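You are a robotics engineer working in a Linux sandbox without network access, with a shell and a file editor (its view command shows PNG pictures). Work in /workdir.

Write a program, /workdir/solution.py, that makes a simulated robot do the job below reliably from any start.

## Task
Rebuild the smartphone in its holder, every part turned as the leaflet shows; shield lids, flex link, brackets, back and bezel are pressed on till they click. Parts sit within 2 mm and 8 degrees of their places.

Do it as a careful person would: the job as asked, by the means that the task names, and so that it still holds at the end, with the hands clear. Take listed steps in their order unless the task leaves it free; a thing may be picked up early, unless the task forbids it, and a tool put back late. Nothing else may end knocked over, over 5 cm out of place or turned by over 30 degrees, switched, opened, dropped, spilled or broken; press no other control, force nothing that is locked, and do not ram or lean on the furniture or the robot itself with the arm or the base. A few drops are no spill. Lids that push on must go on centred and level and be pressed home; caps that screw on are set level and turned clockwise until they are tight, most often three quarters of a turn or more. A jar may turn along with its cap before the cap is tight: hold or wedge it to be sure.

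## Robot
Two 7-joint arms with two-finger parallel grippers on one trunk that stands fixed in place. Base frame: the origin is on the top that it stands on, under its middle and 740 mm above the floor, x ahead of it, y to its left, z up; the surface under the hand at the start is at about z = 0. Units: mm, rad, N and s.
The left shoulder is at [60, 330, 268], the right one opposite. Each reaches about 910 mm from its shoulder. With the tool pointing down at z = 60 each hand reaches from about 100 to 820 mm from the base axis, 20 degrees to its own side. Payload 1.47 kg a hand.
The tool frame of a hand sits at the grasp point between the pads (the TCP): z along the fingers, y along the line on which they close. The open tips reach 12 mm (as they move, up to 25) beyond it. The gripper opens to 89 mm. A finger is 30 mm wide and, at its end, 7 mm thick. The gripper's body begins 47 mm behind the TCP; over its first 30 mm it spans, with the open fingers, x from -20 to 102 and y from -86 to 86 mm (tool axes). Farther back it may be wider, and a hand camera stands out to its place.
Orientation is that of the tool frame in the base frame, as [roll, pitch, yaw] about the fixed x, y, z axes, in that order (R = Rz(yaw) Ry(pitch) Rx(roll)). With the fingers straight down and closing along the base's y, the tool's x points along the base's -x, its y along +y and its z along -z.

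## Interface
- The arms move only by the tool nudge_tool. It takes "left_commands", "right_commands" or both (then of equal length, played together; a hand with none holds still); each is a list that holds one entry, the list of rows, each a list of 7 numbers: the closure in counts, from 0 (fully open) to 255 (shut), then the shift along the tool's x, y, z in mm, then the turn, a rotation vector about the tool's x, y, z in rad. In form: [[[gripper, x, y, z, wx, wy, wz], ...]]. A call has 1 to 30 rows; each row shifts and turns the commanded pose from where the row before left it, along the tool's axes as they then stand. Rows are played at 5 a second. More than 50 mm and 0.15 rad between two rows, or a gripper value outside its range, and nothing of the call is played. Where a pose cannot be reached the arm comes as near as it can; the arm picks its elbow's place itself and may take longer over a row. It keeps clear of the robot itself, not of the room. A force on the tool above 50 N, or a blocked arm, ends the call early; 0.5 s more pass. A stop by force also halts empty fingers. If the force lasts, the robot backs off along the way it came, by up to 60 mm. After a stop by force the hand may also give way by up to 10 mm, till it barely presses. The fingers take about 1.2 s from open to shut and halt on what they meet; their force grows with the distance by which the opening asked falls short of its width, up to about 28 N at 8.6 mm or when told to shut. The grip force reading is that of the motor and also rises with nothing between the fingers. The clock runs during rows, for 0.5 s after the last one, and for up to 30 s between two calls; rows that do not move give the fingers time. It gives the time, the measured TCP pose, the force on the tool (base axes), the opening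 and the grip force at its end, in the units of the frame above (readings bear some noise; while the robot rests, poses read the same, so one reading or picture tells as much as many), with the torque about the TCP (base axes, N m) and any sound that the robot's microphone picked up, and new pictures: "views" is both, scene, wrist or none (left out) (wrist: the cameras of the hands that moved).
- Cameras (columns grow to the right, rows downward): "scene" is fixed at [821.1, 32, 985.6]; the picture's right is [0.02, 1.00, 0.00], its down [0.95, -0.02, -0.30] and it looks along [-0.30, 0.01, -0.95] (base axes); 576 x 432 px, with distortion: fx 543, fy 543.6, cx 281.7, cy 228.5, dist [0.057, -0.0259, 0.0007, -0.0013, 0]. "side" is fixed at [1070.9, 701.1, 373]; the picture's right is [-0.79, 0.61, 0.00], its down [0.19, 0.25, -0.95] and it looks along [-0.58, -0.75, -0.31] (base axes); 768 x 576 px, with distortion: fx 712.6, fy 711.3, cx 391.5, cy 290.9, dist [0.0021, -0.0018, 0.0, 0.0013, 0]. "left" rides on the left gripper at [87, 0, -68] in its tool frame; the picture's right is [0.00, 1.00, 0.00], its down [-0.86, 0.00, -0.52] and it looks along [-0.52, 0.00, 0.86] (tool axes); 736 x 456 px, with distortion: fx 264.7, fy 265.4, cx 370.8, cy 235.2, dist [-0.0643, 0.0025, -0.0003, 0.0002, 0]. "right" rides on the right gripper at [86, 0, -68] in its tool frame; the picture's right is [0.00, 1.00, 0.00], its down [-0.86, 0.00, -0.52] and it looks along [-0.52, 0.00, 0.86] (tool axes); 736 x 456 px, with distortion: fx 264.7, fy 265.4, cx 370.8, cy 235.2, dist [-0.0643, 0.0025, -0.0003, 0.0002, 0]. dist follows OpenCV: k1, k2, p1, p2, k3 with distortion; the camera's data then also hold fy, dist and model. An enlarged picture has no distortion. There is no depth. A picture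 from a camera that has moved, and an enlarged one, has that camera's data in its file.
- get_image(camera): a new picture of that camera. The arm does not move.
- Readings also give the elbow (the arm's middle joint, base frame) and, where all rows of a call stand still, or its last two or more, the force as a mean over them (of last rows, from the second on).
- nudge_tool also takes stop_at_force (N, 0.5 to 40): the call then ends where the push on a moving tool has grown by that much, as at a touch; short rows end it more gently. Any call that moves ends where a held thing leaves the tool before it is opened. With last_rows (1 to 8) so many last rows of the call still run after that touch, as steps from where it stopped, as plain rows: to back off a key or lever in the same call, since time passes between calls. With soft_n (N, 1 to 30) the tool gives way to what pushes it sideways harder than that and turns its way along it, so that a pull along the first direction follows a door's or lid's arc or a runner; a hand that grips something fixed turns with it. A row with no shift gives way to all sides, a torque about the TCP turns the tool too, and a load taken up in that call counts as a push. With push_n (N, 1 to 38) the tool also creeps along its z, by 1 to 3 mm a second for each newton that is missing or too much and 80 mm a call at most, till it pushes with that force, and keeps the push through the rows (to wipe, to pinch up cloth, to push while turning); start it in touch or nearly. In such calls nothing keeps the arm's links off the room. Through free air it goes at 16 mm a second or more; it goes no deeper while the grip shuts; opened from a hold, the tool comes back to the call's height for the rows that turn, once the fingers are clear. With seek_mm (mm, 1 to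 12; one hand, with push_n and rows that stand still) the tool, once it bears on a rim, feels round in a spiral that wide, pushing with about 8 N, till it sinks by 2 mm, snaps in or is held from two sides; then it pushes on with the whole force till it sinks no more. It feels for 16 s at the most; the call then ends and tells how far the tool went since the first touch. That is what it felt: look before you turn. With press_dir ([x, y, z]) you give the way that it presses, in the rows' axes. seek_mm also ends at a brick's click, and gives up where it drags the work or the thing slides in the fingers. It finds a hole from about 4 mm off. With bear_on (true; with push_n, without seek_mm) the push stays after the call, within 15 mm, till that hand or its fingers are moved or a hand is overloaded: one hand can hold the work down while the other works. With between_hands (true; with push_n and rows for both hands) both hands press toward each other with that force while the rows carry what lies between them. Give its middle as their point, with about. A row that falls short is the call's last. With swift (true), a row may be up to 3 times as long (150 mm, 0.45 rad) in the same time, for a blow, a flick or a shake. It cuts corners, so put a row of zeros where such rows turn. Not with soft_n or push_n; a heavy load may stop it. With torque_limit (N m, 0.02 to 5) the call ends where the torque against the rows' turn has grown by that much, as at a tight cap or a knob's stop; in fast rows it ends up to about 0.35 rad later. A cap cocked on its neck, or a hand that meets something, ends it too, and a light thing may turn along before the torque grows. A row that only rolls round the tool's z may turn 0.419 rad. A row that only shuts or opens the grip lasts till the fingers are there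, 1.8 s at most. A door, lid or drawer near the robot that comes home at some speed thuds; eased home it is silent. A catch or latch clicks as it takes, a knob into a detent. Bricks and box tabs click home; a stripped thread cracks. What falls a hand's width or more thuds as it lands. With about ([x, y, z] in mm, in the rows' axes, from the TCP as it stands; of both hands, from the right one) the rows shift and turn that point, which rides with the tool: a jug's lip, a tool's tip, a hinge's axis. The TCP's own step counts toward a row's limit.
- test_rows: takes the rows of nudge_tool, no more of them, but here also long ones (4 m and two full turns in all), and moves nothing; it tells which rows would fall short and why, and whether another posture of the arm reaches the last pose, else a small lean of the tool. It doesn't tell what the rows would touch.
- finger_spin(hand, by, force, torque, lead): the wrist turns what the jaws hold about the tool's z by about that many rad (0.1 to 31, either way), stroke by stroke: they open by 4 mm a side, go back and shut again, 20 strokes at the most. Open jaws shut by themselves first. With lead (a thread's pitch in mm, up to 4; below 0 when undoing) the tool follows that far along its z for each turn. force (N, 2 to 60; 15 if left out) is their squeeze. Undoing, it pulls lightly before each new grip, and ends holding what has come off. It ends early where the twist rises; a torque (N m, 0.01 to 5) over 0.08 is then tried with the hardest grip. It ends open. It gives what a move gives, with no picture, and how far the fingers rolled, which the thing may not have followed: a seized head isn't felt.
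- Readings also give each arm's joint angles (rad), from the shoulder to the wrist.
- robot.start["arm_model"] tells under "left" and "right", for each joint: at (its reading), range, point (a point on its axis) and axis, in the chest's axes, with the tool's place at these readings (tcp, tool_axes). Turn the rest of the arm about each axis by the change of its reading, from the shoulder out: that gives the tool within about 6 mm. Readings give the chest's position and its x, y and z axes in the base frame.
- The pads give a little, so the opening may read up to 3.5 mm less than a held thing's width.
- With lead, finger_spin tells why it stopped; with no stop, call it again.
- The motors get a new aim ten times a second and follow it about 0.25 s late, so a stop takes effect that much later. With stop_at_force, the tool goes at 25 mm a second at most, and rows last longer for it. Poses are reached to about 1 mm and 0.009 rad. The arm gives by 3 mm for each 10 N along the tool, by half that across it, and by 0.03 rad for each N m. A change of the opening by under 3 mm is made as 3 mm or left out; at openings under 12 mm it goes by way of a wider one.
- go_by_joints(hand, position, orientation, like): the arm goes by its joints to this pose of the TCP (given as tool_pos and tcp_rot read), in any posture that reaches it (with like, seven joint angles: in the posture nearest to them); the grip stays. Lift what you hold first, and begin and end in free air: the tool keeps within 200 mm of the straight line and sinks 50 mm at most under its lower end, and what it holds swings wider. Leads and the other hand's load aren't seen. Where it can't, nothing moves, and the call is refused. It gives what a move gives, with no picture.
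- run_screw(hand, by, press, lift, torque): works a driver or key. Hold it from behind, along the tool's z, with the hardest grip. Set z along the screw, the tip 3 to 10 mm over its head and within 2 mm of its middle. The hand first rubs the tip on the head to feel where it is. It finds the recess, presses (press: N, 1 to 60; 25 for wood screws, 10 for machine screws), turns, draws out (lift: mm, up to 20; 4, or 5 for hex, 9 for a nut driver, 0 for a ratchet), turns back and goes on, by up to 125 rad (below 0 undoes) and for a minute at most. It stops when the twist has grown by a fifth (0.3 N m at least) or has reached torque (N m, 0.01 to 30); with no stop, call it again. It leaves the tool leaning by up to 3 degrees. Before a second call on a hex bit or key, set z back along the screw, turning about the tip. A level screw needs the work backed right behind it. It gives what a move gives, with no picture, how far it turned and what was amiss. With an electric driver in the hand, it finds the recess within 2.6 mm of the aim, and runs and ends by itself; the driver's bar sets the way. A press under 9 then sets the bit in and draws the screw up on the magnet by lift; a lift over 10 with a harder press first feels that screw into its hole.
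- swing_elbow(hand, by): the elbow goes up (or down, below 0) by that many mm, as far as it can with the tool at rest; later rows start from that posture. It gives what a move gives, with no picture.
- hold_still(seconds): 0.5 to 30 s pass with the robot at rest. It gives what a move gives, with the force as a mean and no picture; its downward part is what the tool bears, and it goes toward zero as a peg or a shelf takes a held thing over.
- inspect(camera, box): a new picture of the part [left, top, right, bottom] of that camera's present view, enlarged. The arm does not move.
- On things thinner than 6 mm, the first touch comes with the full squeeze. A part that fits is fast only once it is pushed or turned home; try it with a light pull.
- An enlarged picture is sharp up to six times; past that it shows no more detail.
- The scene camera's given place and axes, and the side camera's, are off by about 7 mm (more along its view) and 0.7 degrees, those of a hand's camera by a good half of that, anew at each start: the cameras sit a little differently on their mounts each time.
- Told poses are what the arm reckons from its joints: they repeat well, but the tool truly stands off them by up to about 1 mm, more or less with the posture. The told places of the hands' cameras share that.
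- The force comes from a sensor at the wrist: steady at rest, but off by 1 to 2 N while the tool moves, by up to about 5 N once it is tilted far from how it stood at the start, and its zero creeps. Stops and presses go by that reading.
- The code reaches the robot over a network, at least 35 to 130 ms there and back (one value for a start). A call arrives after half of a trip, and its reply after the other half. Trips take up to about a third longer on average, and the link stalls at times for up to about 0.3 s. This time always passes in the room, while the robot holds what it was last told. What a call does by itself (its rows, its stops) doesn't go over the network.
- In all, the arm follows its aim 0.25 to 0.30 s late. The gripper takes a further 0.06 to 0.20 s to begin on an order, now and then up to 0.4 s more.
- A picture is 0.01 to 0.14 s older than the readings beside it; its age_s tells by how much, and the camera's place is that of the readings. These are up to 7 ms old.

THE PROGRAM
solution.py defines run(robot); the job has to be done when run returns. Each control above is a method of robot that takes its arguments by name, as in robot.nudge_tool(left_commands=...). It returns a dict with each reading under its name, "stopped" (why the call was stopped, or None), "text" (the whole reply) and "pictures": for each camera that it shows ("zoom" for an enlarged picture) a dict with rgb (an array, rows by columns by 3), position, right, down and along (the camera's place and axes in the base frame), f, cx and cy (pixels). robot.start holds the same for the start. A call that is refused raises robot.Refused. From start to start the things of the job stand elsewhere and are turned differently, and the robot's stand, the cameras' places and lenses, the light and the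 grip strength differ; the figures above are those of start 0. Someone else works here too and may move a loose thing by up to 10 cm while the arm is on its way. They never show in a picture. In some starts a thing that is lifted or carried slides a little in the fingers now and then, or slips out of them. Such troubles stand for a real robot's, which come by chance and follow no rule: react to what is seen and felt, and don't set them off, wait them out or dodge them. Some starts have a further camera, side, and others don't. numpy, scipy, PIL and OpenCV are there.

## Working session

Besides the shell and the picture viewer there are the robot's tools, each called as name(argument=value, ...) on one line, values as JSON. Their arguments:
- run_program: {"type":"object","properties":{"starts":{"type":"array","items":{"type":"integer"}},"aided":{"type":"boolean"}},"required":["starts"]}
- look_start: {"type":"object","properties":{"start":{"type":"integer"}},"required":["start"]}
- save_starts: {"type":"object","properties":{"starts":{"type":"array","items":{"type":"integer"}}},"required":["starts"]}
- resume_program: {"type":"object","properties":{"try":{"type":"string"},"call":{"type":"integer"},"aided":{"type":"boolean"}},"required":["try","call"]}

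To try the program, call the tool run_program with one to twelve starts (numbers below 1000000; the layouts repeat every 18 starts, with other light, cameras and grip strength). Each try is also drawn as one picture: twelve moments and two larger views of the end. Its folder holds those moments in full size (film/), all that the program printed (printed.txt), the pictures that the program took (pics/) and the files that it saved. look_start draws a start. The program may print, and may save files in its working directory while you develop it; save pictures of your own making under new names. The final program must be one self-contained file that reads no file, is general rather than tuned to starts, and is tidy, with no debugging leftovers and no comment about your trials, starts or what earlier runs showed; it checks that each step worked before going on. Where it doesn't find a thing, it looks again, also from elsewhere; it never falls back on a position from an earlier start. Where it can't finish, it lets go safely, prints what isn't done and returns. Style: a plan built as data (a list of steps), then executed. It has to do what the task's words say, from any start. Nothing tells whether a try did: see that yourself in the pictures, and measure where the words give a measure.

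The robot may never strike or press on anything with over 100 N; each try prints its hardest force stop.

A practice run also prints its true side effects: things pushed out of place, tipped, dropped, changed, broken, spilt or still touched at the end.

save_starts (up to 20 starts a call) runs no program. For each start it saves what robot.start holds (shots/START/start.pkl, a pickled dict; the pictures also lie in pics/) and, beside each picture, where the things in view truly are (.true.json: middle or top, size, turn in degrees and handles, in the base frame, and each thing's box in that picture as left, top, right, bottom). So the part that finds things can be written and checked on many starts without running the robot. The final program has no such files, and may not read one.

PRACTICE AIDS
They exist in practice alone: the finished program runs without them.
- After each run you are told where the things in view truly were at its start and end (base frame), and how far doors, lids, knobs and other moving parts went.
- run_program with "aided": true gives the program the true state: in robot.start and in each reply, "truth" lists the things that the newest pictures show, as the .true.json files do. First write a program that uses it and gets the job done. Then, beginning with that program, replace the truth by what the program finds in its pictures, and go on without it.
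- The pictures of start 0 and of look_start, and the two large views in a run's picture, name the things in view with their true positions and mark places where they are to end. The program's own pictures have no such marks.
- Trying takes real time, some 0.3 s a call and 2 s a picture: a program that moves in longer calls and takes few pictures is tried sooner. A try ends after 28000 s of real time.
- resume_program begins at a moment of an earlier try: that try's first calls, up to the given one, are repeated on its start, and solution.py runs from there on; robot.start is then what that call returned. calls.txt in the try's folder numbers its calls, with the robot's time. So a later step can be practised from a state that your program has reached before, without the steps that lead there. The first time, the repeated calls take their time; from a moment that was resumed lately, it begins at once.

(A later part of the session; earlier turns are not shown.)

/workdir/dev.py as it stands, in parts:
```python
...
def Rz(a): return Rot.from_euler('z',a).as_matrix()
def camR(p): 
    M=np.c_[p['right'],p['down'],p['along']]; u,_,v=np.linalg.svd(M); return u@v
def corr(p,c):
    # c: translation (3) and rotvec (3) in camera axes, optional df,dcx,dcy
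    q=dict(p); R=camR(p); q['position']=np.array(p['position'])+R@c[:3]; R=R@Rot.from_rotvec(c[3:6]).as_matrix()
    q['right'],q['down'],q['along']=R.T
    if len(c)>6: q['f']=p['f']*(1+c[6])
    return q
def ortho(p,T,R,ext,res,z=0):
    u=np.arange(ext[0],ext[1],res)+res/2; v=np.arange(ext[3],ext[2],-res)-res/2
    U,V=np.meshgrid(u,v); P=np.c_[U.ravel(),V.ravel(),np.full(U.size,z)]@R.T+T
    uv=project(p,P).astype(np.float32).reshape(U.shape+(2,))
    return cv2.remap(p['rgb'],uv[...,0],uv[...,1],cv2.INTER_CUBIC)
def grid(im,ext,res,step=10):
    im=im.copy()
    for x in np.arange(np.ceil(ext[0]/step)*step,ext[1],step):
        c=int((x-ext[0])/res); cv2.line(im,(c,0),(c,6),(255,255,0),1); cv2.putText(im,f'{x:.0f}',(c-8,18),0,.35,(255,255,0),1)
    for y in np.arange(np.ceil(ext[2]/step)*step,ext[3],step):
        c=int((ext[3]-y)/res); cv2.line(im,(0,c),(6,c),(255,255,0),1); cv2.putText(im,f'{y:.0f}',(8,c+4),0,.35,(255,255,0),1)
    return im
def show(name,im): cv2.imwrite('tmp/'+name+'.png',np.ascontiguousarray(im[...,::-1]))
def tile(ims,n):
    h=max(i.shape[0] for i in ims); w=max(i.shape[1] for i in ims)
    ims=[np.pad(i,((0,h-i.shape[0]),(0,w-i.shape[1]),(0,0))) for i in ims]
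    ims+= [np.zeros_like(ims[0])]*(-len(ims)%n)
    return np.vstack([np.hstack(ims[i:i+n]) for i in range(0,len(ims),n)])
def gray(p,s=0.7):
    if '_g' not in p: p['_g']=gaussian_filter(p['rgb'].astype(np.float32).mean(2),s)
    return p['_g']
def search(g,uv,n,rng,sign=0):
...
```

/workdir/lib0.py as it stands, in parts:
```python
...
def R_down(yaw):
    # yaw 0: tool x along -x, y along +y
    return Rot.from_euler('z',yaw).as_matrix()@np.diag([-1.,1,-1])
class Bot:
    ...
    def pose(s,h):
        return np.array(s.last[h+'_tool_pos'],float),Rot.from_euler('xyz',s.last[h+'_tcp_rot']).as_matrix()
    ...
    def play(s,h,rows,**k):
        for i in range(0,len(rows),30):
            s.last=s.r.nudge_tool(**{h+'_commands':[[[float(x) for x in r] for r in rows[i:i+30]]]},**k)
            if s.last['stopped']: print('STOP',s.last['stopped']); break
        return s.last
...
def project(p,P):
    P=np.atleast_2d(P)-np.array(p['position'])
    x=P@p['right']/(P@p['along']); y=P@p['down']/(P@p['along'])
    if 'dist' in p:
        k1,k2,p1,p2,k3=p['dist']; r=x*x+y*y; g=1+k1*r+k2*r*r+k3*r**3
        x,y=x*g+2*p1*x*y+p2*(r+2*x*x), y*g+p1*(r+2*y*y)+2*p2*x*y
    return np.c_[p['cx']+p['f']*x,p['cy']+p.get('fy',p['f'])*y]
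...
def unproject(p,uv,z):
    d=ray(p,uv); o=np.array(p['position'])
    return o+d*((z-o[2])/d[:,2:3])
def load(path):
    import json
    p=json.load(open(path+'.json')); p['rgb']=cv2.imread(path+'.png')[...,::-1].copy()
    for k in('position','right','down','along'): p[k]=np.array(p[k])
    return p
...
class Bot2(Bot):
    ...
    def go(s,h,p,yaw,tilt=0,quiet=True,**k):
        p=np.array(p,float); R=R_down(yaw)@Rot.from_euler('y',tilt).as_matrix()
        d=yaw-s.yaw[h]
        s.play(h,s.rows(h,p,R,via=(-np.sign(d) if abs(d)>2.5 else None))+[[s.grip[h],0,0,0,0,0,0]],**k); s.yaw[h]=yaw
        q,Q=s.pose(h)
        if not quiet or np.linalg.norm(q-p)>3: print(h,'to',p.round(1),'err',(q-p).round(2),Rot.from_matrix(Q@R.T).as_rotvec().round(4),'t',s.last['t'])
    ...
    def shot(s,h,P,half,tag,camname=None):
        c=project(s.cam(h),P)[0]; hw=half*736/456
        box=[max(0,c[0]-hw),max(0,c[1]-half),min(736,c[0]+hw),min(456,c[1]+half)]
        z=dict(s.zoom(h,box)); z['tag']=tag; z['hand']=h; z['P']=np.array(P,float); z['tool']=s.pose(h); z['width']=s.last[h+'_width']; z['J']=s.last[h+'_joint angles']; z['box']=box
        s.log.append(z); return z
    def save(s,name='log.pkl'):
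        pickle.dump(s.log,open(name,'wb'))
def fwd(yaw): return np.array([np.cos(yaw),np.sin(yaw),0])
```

```bash
cd /workdir; cat >> dev.py <<'E'
def gn(fun,x,iters=5,scale=.4,eps=1e-5,nprior=0):
    x=x.copy()
    for _ in range(iters):
        r=fun(x); J=np.stack([(fun(x+eps*e)-r)/eps for e in np.eye(len(x))],1)
        dx=np.zeros(len(x))
        for k in range(6):
            w=1/(1+((r+J@dx)/scale)**2) if k else 1/np.sqrt(1+(r/scale)**2)
            if nprior: w[-nprior:]=1
            dx=-np.linalg.solve(J.T@(J*w[:,None])+1e-9*np.eye(len(x)),J.T@(w*r))
        x+=dx
    return x,fun(x)
E
sed -i "s/^x\[55\]=0;.*/x[54:57]=[-.6,2.3,1.3]/; s/s=least_squares.*/x,fun=gn(res,x,2,scale=max(.3,rng),nprior=6*nv+49)/; s/s\.fun/fun/" fit_frame.py; time python3 fit_frame.py
```

```text
0 0.10349361455287101 [ 5.770796e+02  8.932600e+00  2.102430e+01  7.000000e-04  1.500000e-03
 -6.100000e-03] [-9.80100e-01 -2.04990e+00  1.69787e+01 -0.00000e+00  2.40000e-03
  5.70000e-03  9.00000e-04]
1 0.08782861611054156 [ 5.766868e+02  8.563200e+00  1.192300e+01  8.000000e-04  1.200000e-03
 -6.400000e-03] [-1.03030e+00 -6.87280e+00  2.50809e+01 -6.00000e-04  2.80000e-03
  6.00000e-03  9.00000e-04]
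2 0.0886234262438926 [ 5.766728e+02  8.558000e+00  1.534100e+01  8.000000e-04  1.300000e-03
 -5.500000e-03] [-1.07090e+00 -5.09530e+00  2.21865e+01 -5.00000e-04  3.20000e-03
  5.20000e-03  7.00000e-04]
3 0.07201509917831285 [ 5.766861e+02  8.575500e+00  1.393740e+01  9.000000e-04  1.300000e-03
 -8.000000e-03] [-9.40800e-01 -5.83080e+00  2.33571e+01 -5.00000e-04  1.90000e-03
  7.40000e-03  8.00000e-04]
4 0.07097783687584783 [ 5.766847e+02  8.564100e+00  1.627810e+01  9.000000e-04  1.300000e-03
 -7.000000e-03] [-9.97900e-01 -4.61890e+00  2.13479e+01 -6.00000e-04  2.50000e-03
  6.50000e-03  8.00000e-04]
5 0.06670851849323006 [ 5.766872e+02  8.559900e+00  1.636100e+01  9.000000e-04  1.400000e-03
 -7.400000e-03] [-9.74800e-01 -4.57220e+00  2.12778e+01 -5.00000e-04  2.20000e-03
  6.80000e-03  8.00000e-04]
main [-26.8  -12.3   52.16  66.64] c -19.55 59.4 size 14.49 14.48
wide [-10.34   2.14  53.16  65.66] c -4.1 59.41 size 12.47 12.49
front [ 4.1  12.59 54.16 64.66] c 8.35 59.41 size 8.49 10.49
ear [14.58 27.07 54.65 64.15] c 20.82 59.4 size 12.49 9.5
board [-24.81  25.57  21.25  47.71] c 0.38 34.48 size 50.37 26.46
batt [-26.8   15.6  -44.55  15.8 ] c -5.6 -14.37 size 42.4 60.35
finger [17.56 29.06  0.82 12.3 ] c 23.31 6.56 size 11.5 11.48
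ant [ 19.05  27.57 -24.12  -3.64] c 23.31 -13.88 size 8.52 20.47
vib [ 18.06  28.56 -41.05 -27.56] c 23.31 -34.3 size 10.5 13.49
ringer [-26.29 -12.79 -64.47 -47.99] c -19.54 -56.23 size 13.49 16.47
charge [ -9.83  10.61 -63.48 -48.99] c 0.39 -56.23 size 20.44 14.5
jack [ 14.57  24.07 -64.48 -47.99] c 19.32 -56.24 size 9.5 16.48
[[ 0.41  0.5   0.38 -0.12  2.09  0.4 ]
 [-0.1   0.19 -0.02  0.4  -0.49  0.16]
 [-0.19  0.03 -0.1  -1.01 -0.21  0.29]
 [-0.08  0.2  -0.14  0.2  -0.93 -0.  ]
 [-0.01 -0.01 -0.4  -0.45  0.25 -0.27]
 [-0.16  0.32 -0.51 -0.6  -1.03 -0.12]
 [ 0.14  0.02  0.01 -0.34 -0.17 -0.76]
 [ 0.01 -0.05 -0.15  0.22  0.06 -0.48]
 [ 0.09 -0.03 -0.05  0.57 -0.58 -0.09]
 [ 0.18 -0.01 -0.12  0.38 -1.21 -0.44]
 [ 0.05 -0.12  0.02  0.14 -0.01  0.12]
 [-0.03 -0.13  0.    0.13 -0.76 -0.17]
 [-0.05 -0.08  0.2  -0.27 -0.41 -0.68]
 [-0.07 -0.15  0.18 -0.04 -0.3  -0.11]
 [-0.07 -0.1   0.28  0.72  0.29  0.21]
 [-0.12 -0.11  0.34  0.82  0.54  0.54]
 [-0.1   0.07 -0.03 -1.06 -0.13  0.18]
 [ 0.16 -0.26  0.32  0.25  0.08  0.1 ]
 [-0.04  0.02 -0.1  -0.41  0.69 -0.08]
 [-0.03 -0.07 -0.06  0.23 -0.24  0.13]
 [-0.06 -0.09 -0.04  0.2   0.17  0.01]
 [-0.19 -0.04 -0.02  0.92  0.65  0.51]
 [ 0.17 -0.05 -0.02 -0.11  0.6   0.04]
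 [ 0.07 -0.04  0.03 -0.77  1.06  0.52]]
real	0m8.084s
user	0m9.735s
sys	0m0.129s
```

```bash
cd /workdir; python3 -c "
from dev import *
s=load('shots/0/pics/000_scene')
print(unproject(s,[[357,175],[358,207],[453,200],[466,271],[396,214],[194,241],[361,247]],16).round(1))
print(unproject(s,[[150,176],[181,176],[213,176],[149,205],[181,205],[213,205],[363,279],[396,278],[428,278]],13).round(1))
print(unproject(s,[[54,153],[512,147],[538,311],[35,321]],4).round(1))
"
cat lib0.py > solution.py; cat >> solution.py <<'E'
def run(robot):
    b=Bot2(robot)
    T={t['name']:t for t in robot.start['truth']}
    F=np.array([576,9,26.])
    parts={n:(np.array(t['centre']),max(t['size'])) for n,t in T.items() if 'frame' not in n}
    parts.update({'black':(np.array([410,190,15.]),70),'silver':(np.array([470,190,15.]),70),'back':(np.array([455,380,16.]),145),'bezel':(np.array([600,380,15.]),34)})
    for h,sg in (('left',1),('right',-1)):
        o='right' if h=='left' else 'left'
        b.go(o,[450,-400*sg,300],b.yaw[o])
        b.go(h,[520,60*sg,150],0)
        for k,(yaw,tilt) in enumerate(((0.3,0),(0.3,.45),(1.5,-.3),(1.5,.45),(3,.45),(3,-.2),(4.5,0))):
            R=R_down(yaw*sg)@Rot.from_euler('y',tilt).as_matrix()
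            c=F-R@np.array([-.5154,0,.857])*210
            b.go(h,c-R@[87,0,-68],yaw*sg,tilt); b.shot(h,F,110,'frame')
        for yaw in (1.5*np.pi-.3,np.pi-.3,np.pi/2-.3):
            for n,(P,L) in sorted(parts.items(),key=lambda kv:kv[1][0][1]):
                if P[1]*sg<0: continue
                b.go(h,P*[1,1,0]+[0,0,70]+fwd(yaw*sg)*(0 if yaw>2 else 35),yaw*sg)
                b.shot(h,P,max(38,L*1.3),n)
    b.save()
E
```

```text
[[ 412.   185.9   16. ]
 [ 477.3  183.8   16. ]
 [ 467.2  364.1   16. ]
 [ 604.7  371.6   16. ]
 [ 492.8  254.3   16. ]
 [ 537.8 -124.7   16. ]
 [ 555.8  184.4   16. ]]
[[ 404.7 -213.1   13. ]
 [ 405.8 -153.7   13. ]
 [ 407.   -92.1   13. ]
 [ 464.  -212.    13. ]
 [ 465.3 -151.7   13. ]
 [ 466.5  -91.1   13. ]
 [ 615.4  184.5   13. ]
 [ 614.7  244.6   13. ]
 [ 615.7  302.5   13. ]]
[[ 348.9 -404.     4. ]
 [ 354.5  495.8    4. ]
 [ 677.2  494.1    4. ]
 [ 675.8 -403.     4. ]]
```

run_program(starts=[0], aided=true)

```text
start 0: the program ran to its end; ended at 147 s after 146 calls; force stops 0; side effects: none; picture: runs/007_start0/film.png
truly, at the start (base frame, mm): clamped phone frame middle [576.0, 9.0, 18.0], turned 94.0 degrees; main camera middle [452.0, 124.0, 7.0], turned -127.0 degrees; wide camera middle [397.0, 40.0, 7.0], turned 41.0 degrees; front camera middle [495.0, -181.0, 7.0], turned -97.0 degrees; earpiece middle [403.0, 88.0, 7.0], turned 114.0 degrees; ringer module middle [663.0, 93.0, 7.0], turned -157.0 degrees; headphone jack middle [626.0, 398.0, 7.0], turned -155.0 degrees; vibration unit middle [598.0, 278.0, 7.0], turned 146.0 degrees; antenna module middle [422.0, -35.0, 7.0], turned -162.0 degrees; fingerprint sensor middle [584.0, -274.0, 7.0], turned -153.0 degrees; green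 main board middle [530.0, -120.0, 15.0], turned 90.0 degrees; blue charging board middle [546.0, 190.0, 16.0], turned 90.0 degrees; smartphone battery middle [565.0, -220.0, 16.0], turned 90.0 degrees; large shield lid middle [610.0, -80.0, 15.0], turned 90.0 degrees; small shield lid middle [610.0, -140.0, 15.0], turned 90.0 degrees; main flex link middle [480.0, 260.0, 14.0], turned 90.0 degrees
truly, at the end (base frame, mm): clamped phone frame middle [576.0, 9.0, 18.0], turned 94.0 degrees; main camera middle [452.0, 124.0, 7.0], turned -127.0 degrees; wide camera middle [397.0, 40.0, 7.0], turned 41.0 degrees; front camera middle [495.0, -181.0, 7.0], turned -97.0 degrees; earpiece middle [403.0, 88.0, 7.0], turned 114.0 degrees; ringer module middle [663.0, 93.0, 7.0], turned -157.0 degrees; headphone jack middle [626.0, 398.0, 7.0], turned -155.0 degrees; vibration unit middle [598.0, 278.0, 7.0], turned 146.0 degrees; antenna module middle [422.0, -35.0, 7.0], turned -162.0 degrees; fingerprint sensor middle [584.0, -274.0, 7.0], turned -153.0 degrees; green main board middle [530.0, -120.0, 15.0], turned 90.0 degrees; blue charging board middle [546.0, 190.0, 16.0], turned 90.0 degrees; smartphone battery middle [565.0, -220.0, 16.0], turned 90.0 degrees; large shield lid middle [610.0, -80.0, 15.0], turned 90.0 degrees; small shield lid middle [610.0, -140.0, 15.0], turned 90.0 degrees; main flex link middle [480.0, 260.0, 14.0], turned 90.0 degrees
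left to [604.3  17.7 136.1] err [ 0.74 -0.14  4.04] [-0.0088 -0.01    0.002 ] t 7.9
left to [572.2 -44.2 126.7] err [-0.82 -0.06 -3.09] [ 0.0069 -0.0011  0.0024] t 10.9
right to [6.043e+02 3.000e-01 1.361e+02] err [-14.16   2.54   0.34] [-0.0359 -0.1271 -0.0029] t 95.7
right to [572.2  62.2 126.7] err [ 10.78 -36.24   6.31] [0.3051 0.2367 0.6764] t 97.5
right to [618.6  15.1 131.5] err [-12.92  -2.08   0.58] [ 0.0197 -0.1134 -0.0011] t 104.8
```

```bash
cd /workdir; cat > fit_cal.py <<'E'
from dev import *
PKC=np.array([[-19.93,59.4,14.5,14.5],[-4.48,59.4,12.5,12.5],[7.97,59.4,8.5,10.5],[20.44,59.4,12.5,9.5],[0,34.48,50.5,26.5],[-5.98,-14.37,42.5,60.5],[22.93,6.56,11.5,11.5],[22.93,-13.88,8.5,20.5],[22.93,-34.3,10.5,13.5],[-19.92,-56.23,13.5,16.5],[0,-56.23,20.5,14.5],[18.94,-56.23,9.5,16.5]])
PKC=np.array([[-20,59.5,14.5,14.5],[-4.5,59.5,12.5,12.5],[8,59.5,8.5,10.5],[20.5,59.5,12.5,9.5],[0,34.5,50.5,26.5],[-6,-14.5,42.5,60.5],[23,6.5,11.5,11.5],[23,-14,8.5,20.5],[23,-34.5,10.5,13.5],[-20,-56.5,13.5,16.5],[0,-56.5,20.5,14.5],[19,-56.5,9.5,16.5]])
P=[];N=[]
for u,v,a,b in PKC:
    for s in(-1,1):
        for t in np.linspace(-b/2+1.5,b/2-1.5,int(b/2.5)): P.append([u+s*a/2,v+t,0]);N.append([s,0,0])
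        for t in np.linspace(-a/2+1.5,a/2-1.5,int(a/2.5)): P.append([u+t,v+s*b/2,0]);N.append([0,s,0])
P=np.array(P);N=np.array(N,float)
def calib(L,c0,z0=26):
    nv=len(L)
    def view(x,j):
        R=Rot.from_rotvec(x[3:6]).as_matrix()@Rz(np.radians(93.6)); return corr(corr(L[j],x[6:13]),x[13:].reshape(-1,6)[j]),P@R.T+x[:3],R
    x=np.r_[576.6,8.6,z0,0,0,0,c0,0,np.zeros(6*nv)]
    for it,rng in enumerate((3,2.,1.5,1,.6,.5,.4)):
        obs=[]
        for j,p in enumerate(L):
            q,W,R=view(x,j); uv=project(q,W); tn=project(q,W+np.cross(N,[0,0,1])@R.T*.1)-uv; tn/=np.linalg.norm(tn,axis=1)[:,None]
            n=np.c_[-tn[:,1],tn[:,0]]; dn=project(q,W+N@R.T)-uv; sc=(dn*n).sum(1); n*=np.sign(sc)[:,None]
            off,st=search(gray(p),uv,n,max(2,rng*np.median(abs(sc))),1)
            ok=(uv[:,0]>8)&(uv[:,0]<728)&(uv[:,1]>8)&(uv[:,1]<446)&(st>4)
            obs.append((ok,(uv+n*off[:,None])[ok],n[ok]))
        def res(x):
            r=[]
            for j in range(nv):
                q,W,_=view(x,j); ok,m,n=obs[j]; r.append(((project(q,W[ok])-m)*n).sum(1))
            return np.r_[np.concatenate(r),(x[13:].reshape(-1,6)/np.r_[[.3]*3,[.001]*3]).ravel()*.3,x[12]*100,x[6:9]*.05]
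        x,fun=gn(res,x,2,scale=max(.3,rng),nprior=6*nv+4)
    print(np.median(abs(fun)),'frame',x[:3].round(2),x[3:6].round(4),'cam',x[6:9].round(2),x[9:13].round(4))
    pv=x[13:].reshape(-1,6)
    for j in range(nv): print(j,(camR(L[j])@pv[j,:3]).round(2),(camR(L[j])@pv[j,3:]*1e3).round(2),[round(float(np.median(abs(((project(view(x,j)[0],view(x,j)[1][obs[j][0]])-obs[j][1])*obs[j][2]).sum(1)))),2)])
    return x
if __name__=='__main__':
    A=pickle.load(open('runs/007_start0/log.pkl','rb')); B=pickle.load(open('runs/006_start0/log.pkl','rb'))
    L=[z for z in A if z['tag']=='frame' and z['hand']=='left']+[B[i] for i in (4,5,10,11,16,17,22,23)]
    xl=calib(L,[-1,.4,13,0,.002,.006])
    pickle.dump(xl,open('tmp/cal_left.pkl','wb'))
    L=[z for z in A if z['tag']=='frame' and z['hand']=='right']
    T=np.array([576.6,8.6,0.]);R=Rz(np.radians(93.6)); ext=[-40,40,-80,80]
    show('a',tile([grid(ortho(L[i],T,R,ext,.4,xl[2]),ext,.4) for i in range(7)],7))
E
python3 fit_cal.py
```

```text
0.05973181083838388 frame [576.58   8.97  30.45] [0.0011 0.0017 0.0004] cam [-1.06  2.63  8.42] [-0.0012  0.0028  0.0061  0.0028]
0 [-0.23 -0.12  0.19] [0.32 0.04 0.09] [0.04]
1 [-0.12 -0.02  0.07] [-0.07  0.12 -0.03] [0.05]
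2 [-0.01  0.09 -0.23] [-0.14 -0.48  0.43] [0.05]
3 [-0.04  0.18 -0.25] [ 0.18 -0.07 -0.27] [0.06]
4 [ 0.15 -0.04 -0.31] [-0.34 -0.12 -0.01] [0.09]
5 [-0.01  0.29 -0.3 ] [-0.1  -0.7   0.39] [0.04]
6 [-0.01 -0.01  0.02] [-0.22  0.08  0.24] [0.03]
7 [-0.11  0.02  0.22] [ 0.17 -0.28  0.32] [0.09]
8 [ 0.13 -0.2   0.83] [-0.53  0.06 -0.5 ] [0.13]
9 [-0.07  0.05 -0.17] [-0.3  -0.03 -0.3 ] [0.06]
10 [ 0.01 -0.09  0.16] [-0.21 -0.77 -0.36] [0.06]
11 [-0.17  0.19 -0.04] [-0.    0.98 -0.35] [0.09]
12 [ 0.15 -0.23 -0.33] [ 0.31  0.23 -0.12] [0.09]
13 [ 0.18 -0.13 -0.08] [ 0.44 -0.28  0.19] [0.04]
14 [0.16 0.02 0.2 ] [-0.18 -0.87  0.02] [0.09]
```

View /workdir/tmp/a.png

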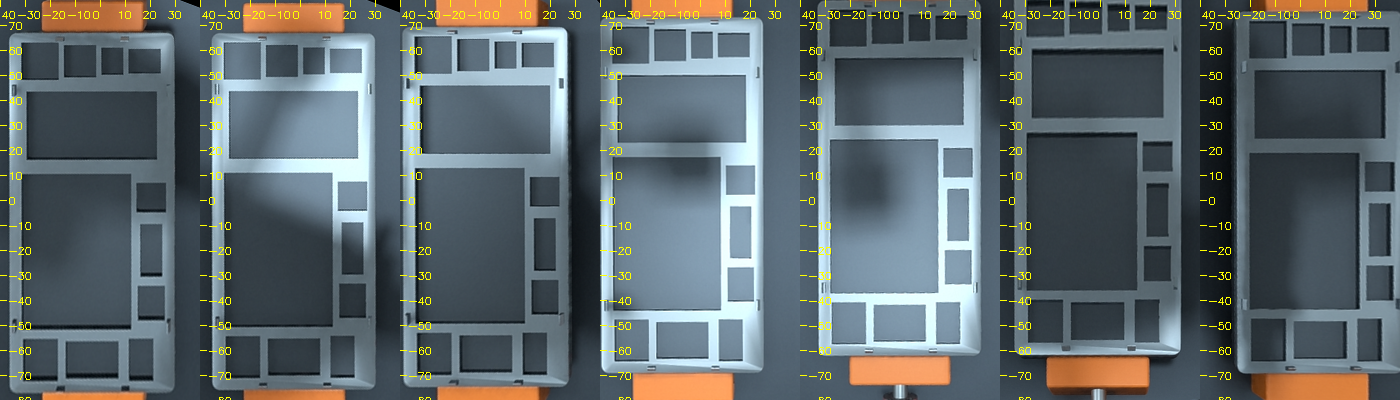

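```bash
cd /workdir; python3 -c "
from dev import *
A=pickle.load(open('runs/007_start0/log.pkl','rb'))
tags=list(dict.fromkeys(z['tag'] for z in A)); print(tags)
def get(t): return [z['rgb'] for z in A if z['tag']==t]
sm=['main camera','wide camera','front camera','earpiece','ringer module','headphone jack','vibration unit','antenna module','fingerprint sensor']
ims=[]
for t in sm:
    g=get(t); ims+=[g[0][60:390,160:560],g[2][60:390,160:560]]
show('a',cv2.resize(tile(ims,6),None,fx=.7,fy=.7,interpolation=cv2.INTER_AREA))
ims=[]
for t in ['green main board','blue charging board','smartphone battery']: ims+=[i[:,90:650] for i in get(t)]
show('b',tile(ims,3))
"
```

```text
['frame', 'wide camera', 'earpiece', 'ringer module', 'main camera', 'blue charging board', 'black', 'silver', 'main flex link', 'vibration unit', 'back', 'bezel', 'headphone jack', 'fingerprint sensor', 'smartphone battery', 'front camera', 'small shield lid', 'green main board', 'large shield lid', 'antenna module']
```

View /workdir/tmp/a.png

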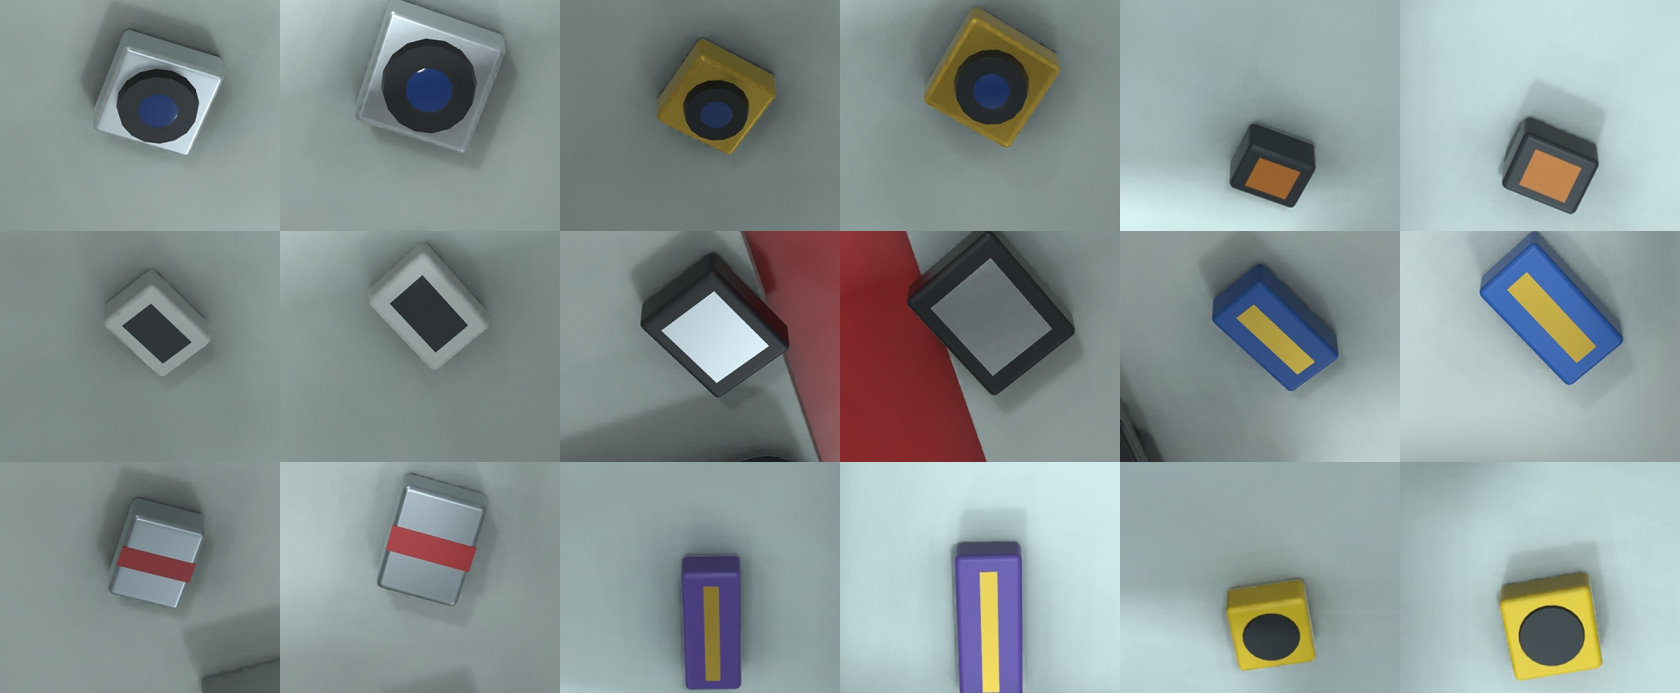

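View /workdir/tmp/b.png

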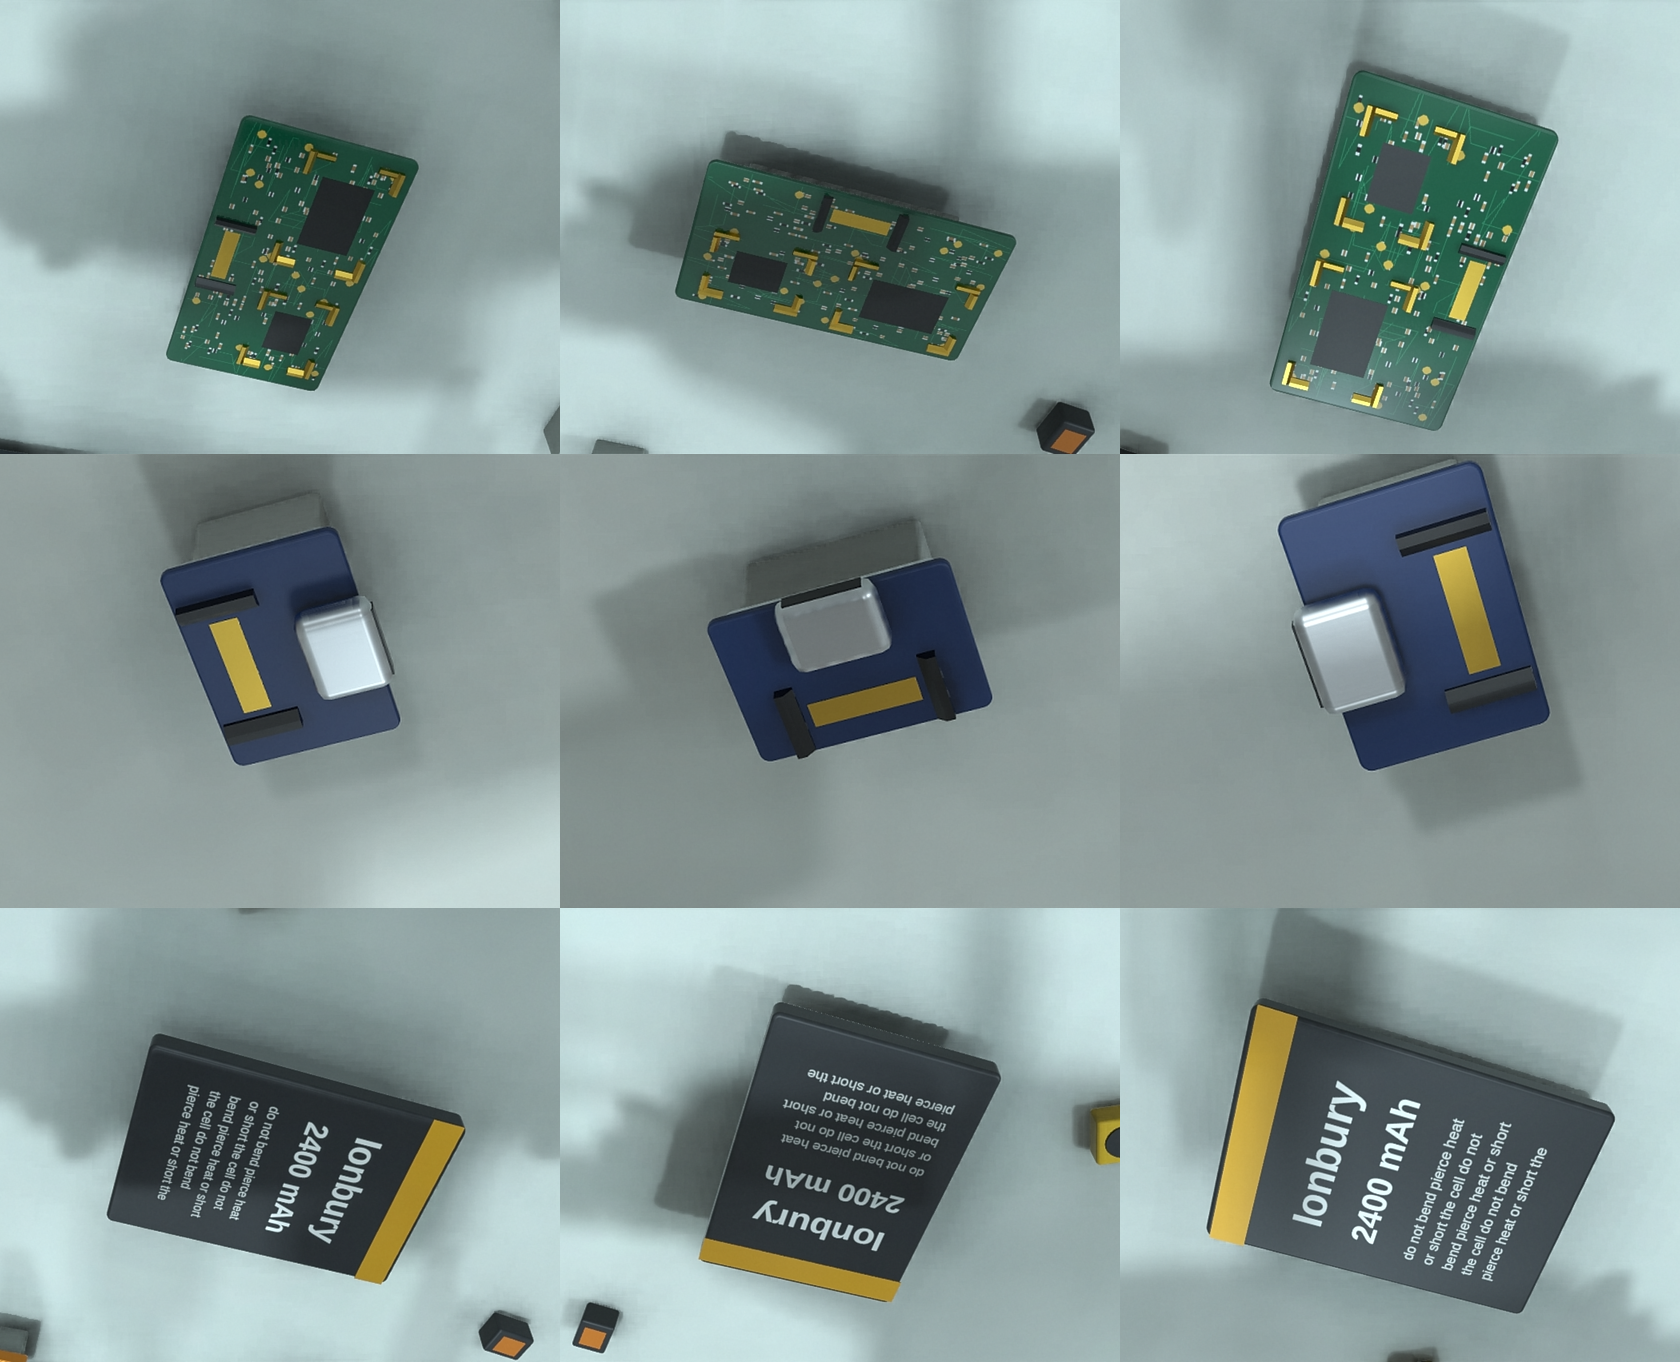

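```bash
cd /workdir; python3 -c "
from dev import *
A=pickle.load(open('runs/007_start0/log.pkl','rb'))
def get(t): return [z['rgb'] for z in A if z['tag']==t]
ims=[]
for t in ['black','silver','main flex link','back']: ims+=[i[:,60:676] for i in get(t)]
show('a',cv2.resize(tile(ims,3),None,fx=.8,fy=.8,interpolation=cv2.INTER_AREA))
ims=[]
for t in ['bezel','large shield lid','small shield lid']: ims+=[i[:,130:610] for i in get(t)]
show('b',cv2.resize(tile(ims,3),None,fx=.7,fy=.7,interpolation=cv2.INTER_AREA))
"
```

```text
(no output)
```

View /workdir/tmp/a.png

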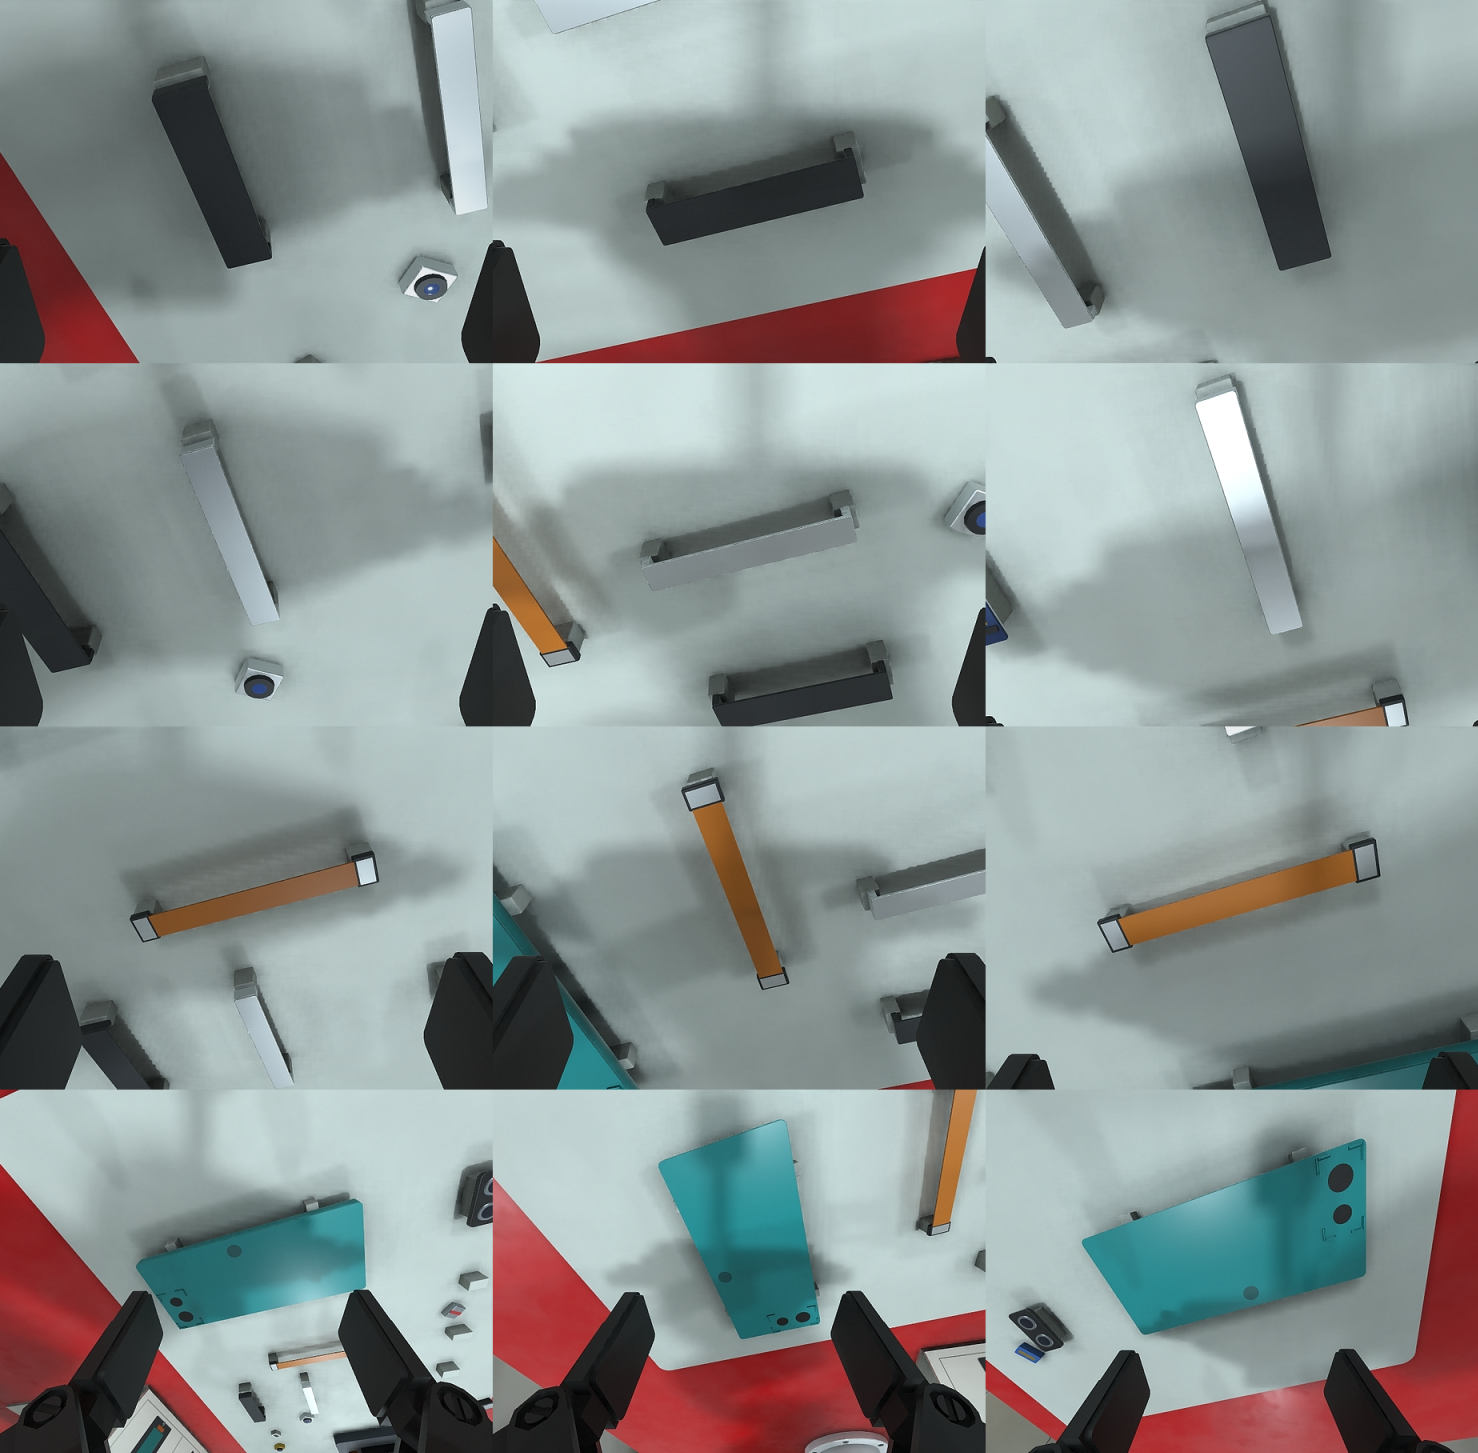

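View /workdir/tmp/b.png

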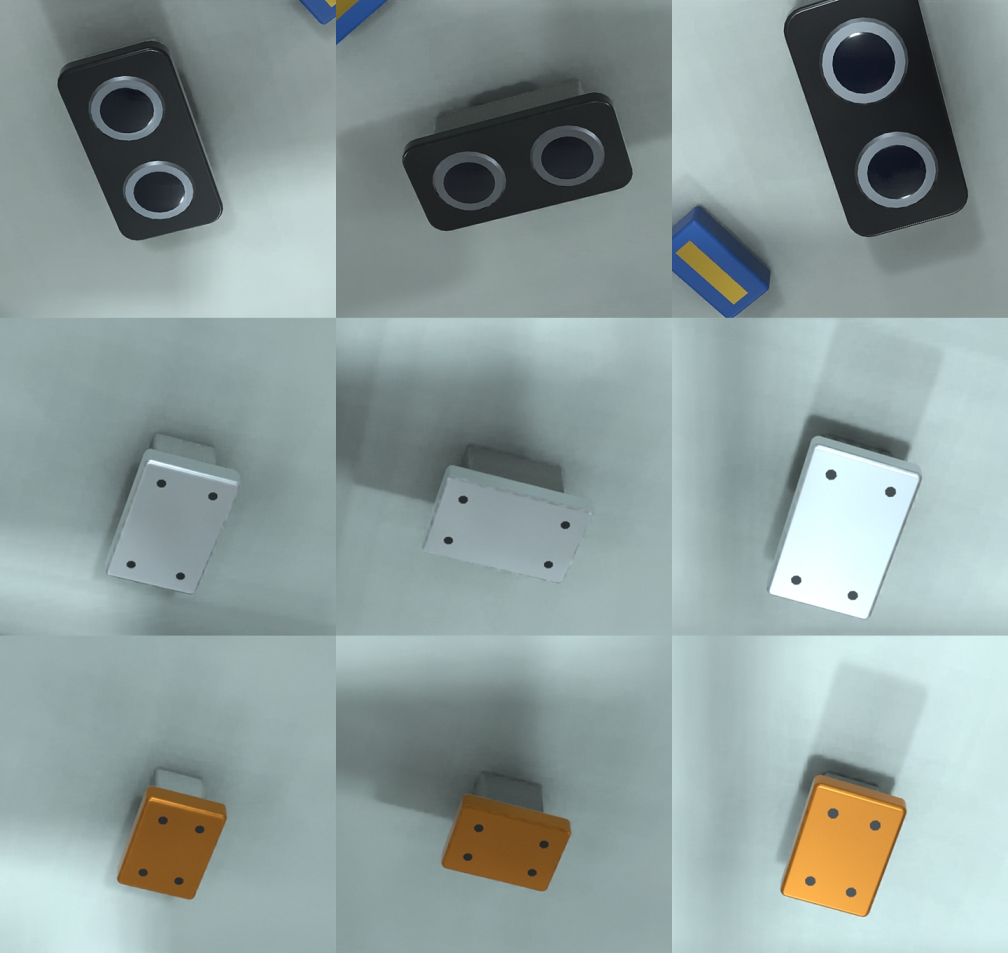

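```bash
cd /workdir
cat lib0.py > solution.py; cat >> solution.py <<'E'
def run(robot):
    b=Bot2(robot)
    def look(h,P,yaw,dist,cz,half,tag,tilt=-.7,up=True):
        P=np.array(P,float)
        R=R_down(yaw)@Rot.from_euler('y',tilt).as_matrix()
        c=P*[1,1,0]-fwd(yaw)*dist+[0,0,cz]; p=c-R@[87,0,-68]
        if up: b.go(h,b.pose(h)[0]*[1,1,0]+[0,0,130],b.yaw[h],tilt); b.go(h,p*[1,1,0]+[0,0,130],yaw,tilt)
        b.go(h,p,yaw,tilt); b.shot(h,P,half,tag)
    b.go('right',[450,-400,300],0)
    h='left'
    b.go(h,[520,300,150],0)
    look(h,[470,375,16],0.0,170,62,62,'back')
    look(h,[470,375,16],np.pi/2,170,62,100,'back')
    b.shot(h,[420,345,16],38,'back'); b.shot(h,[500,345,16],38,'back')
    look(h,[480,260,16],np.pi/2,150,62,60,'flex')
    look(h,[470,190,16],np.pi-.3,150,62,50,'silver')
    b.shot(h,[403,190,16],38,'black')
    look(h,[470,220,16],1.5*np.pi,150,62,38,'silver'); b.shot(h,[403,220,16],38,'black')
    look(h,[596,378,16],1.5*np.pi,150,62,38,'bezel')
    look(h,[546,190,16],1.5*np.pi,150,62,38,'charge')
    look(h,[576,40,30],1.5*np.pi,150,70,38,'frame'); b.shot(h,[520,36,30],38,'frame'); b.shot(h,[625,44,30],38,'frame')
    look(h,[530,-120,16],1.5*np.pi,170,75,45,'board')
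    # fingers: the right hand seen by the left camera
    b.go(h,[520,200,200],1.5*np.pi,-1.03)
    R=R_down(1.5*np.pi)@Rot.from_euler('y',-1.03).as_matrix()
    b.go(h,np.array([520,130,150])-R@[87,0,-68],1.5*np.pi,-1.03)
    for yaw in (-np.pi/2,-np.pi,0):
        b.go('right',[520,-130,170],yaw)
        for g in ((0,128,200,230,255) if yaw==-np.pi/2 else (200,)):
            b.grip['right']=g; b.play('right',[[g,0,0,0,0,0,0]]*8)
            print(g,b.last['right_width'],b.last['right_grip_force'],b.pose('right')[0])
            z=b.shot('left',[520,-130,190],75,'finger'); z['other']=b.pose('right'); z['ow']=b.last['right_width']
            z=b.shot('right',b.pose('right')[0]-[0,0,15],75,'own')
    b.save()
E
```

```text
(no output)
```

run_program(starts=[0], aided=true)

```text
start 0: the program ran to its end; ended at 87 s after 70 calls; force stops 0; side effects: none; picture: runs/008_start0/film.png
truly, at the start (base frame, mm): clamped phone frame middle [576.0, 9.0, 18.0], turned 94.0 degrees; main camera middle [452.0, 124.0, 7.0], turned -127.0 degrees; wide camera middle [397.0, 40.0, 7.0], turned 41.0 degrees; front camera middle [495.0, -181.0, 7.0], turned -97.0 degrees; earpiece middle [403.0, 88.0, 7.0], turned 114.0 degrees; ringer module middle [663.0, 93.0, 7.0], turned -157.0 degrees; headphone jack middle [626.0, 398.0, 7.0], turned -155.0 degrees; vibration unit middle [598.0, 278.0, 7.0], turned 146.0 degrees; antenna module middle [422.0, -35.0, 7.0], turned -162.0 degrees; fingerprint sensor middle [584.0, -274.0, 7.0], turned -153.0 degrees; green main board middle [530.0, -120.0, 15.0], turned 90.0 degrees; blue charging board middle [546.0, 190.0, 16.0], turned 90.0 degrees; smartphone battery middle [565.0, -220.0, 16.0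], turned 90.0 degrees; large shield lid middle [610.0, -80.0, 15.0], turned 90.0 degrees; small shield lid middle [610.0, -140.0, 15.0], turned 90.0 degrees; main flex link middle [480.0, 260.0, 14.0], turned 90.0 degrees
truly, at the end (base frame, mm): clamped phone frame middle [576.0, 9.0, 18.0], turned 94.0 degrees; main camera middle [452.0, 124.0, 7.0], turned -127.0 degrees; wide camera middle [397.0, 40.0, 7.0], turned 41.0 degrees; front camera middle [495.0, -181.0, 7.0], turned -97.0 degrees; earpiece middle [403.0, 88.0, 7.0], turned 114.0 degrees; ringer module middle [663.0, 93.0, 7.0], turned -157.0 degrees; headphone jack middle [626.0, 398.0, 7.0], turned -155.0 degrees; vibration unit middle [598.0, 278.0, 7.0], turned 146.0 degrees; antenna module middle [422.0, -35.0, 7.0], turned -162.0 degrees; fingerprint sensor middle [584.0, -274.0, 7.0], turned -153.0 degrees; green main board middle [530.0, -120.0, 15.0], turned 90.0 degrees; blue charging board middle [546.0, 190.0, 16.0], turned 90.0 degrees; smartphone battery middle [565.0, -220.0, 16.0], turned 90.0 degrees; large shield lid middle [610.0, -80.0, 15.0], turned 90.0 degrees; small shield lid middle [610.0, -140.0, 15.0], turned 90.0 degrees; main flex link middle [480.0, 260.0, 14.0], turned 90.0 degrees
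0 88.8 0.0 [ 519.7 -129.4  170.2]
128 44.0 0.1 [ 519.7 -129.4  170.2]
200 19.2 0.1 [ 519.7 -129.4  170.1]
230 8.3 0.0 [ 519.7 -129.4  170.1]
255 0.0 20.1 [ 519.7 -129.3  170.1]
200 18.9 0.1 [ 520.6 -130.1  170. ]
200 18.9 0.0 [ 520.2 -130.5  170.1]
```

```bash
cd /workdir; python3 -c "
from dev import *
A=pickle.load(open('runs/008_start0/log.pkl','rb'))
print([(i,z['tag']) for i,z in enumerate(A)])
show('a',tile([z['rgb'][90:370] for z in A[:15]],3)[:,:])
" ; python3 -c "
import cv2
i=cv2.imread('/workdir/tmp/a.png'); cv2.imwrite('/workdir/tmp/a.png',cv2.resize(i,None,fx=.8,fy=.8,interpolation=cv2.INTER_AREA))"
```

```text
[(0, 'back'), (1, 'back'), (2, 'back'), (3, 'back'), (4, 'flex'), (5, 'silver'), (6, 'black'), (7, 'silver'), (8, 'black'), (9, 'bezel'), (10, 'charge'), (11, 'frame'), (12, 'frame'), (13, 'frame'), (14, 'board'), (15, 'finger'), (16, 'own'), (17, 'finger'), (18, 'own'), (19, 'finger'), (20, 'own'), (21, 'finger'), (22, 'own'), (23, 'finger'), (24, 'own'), (25, 'finger'), (26, 'own'), (27, 'finger'), (28, 'own')]
```

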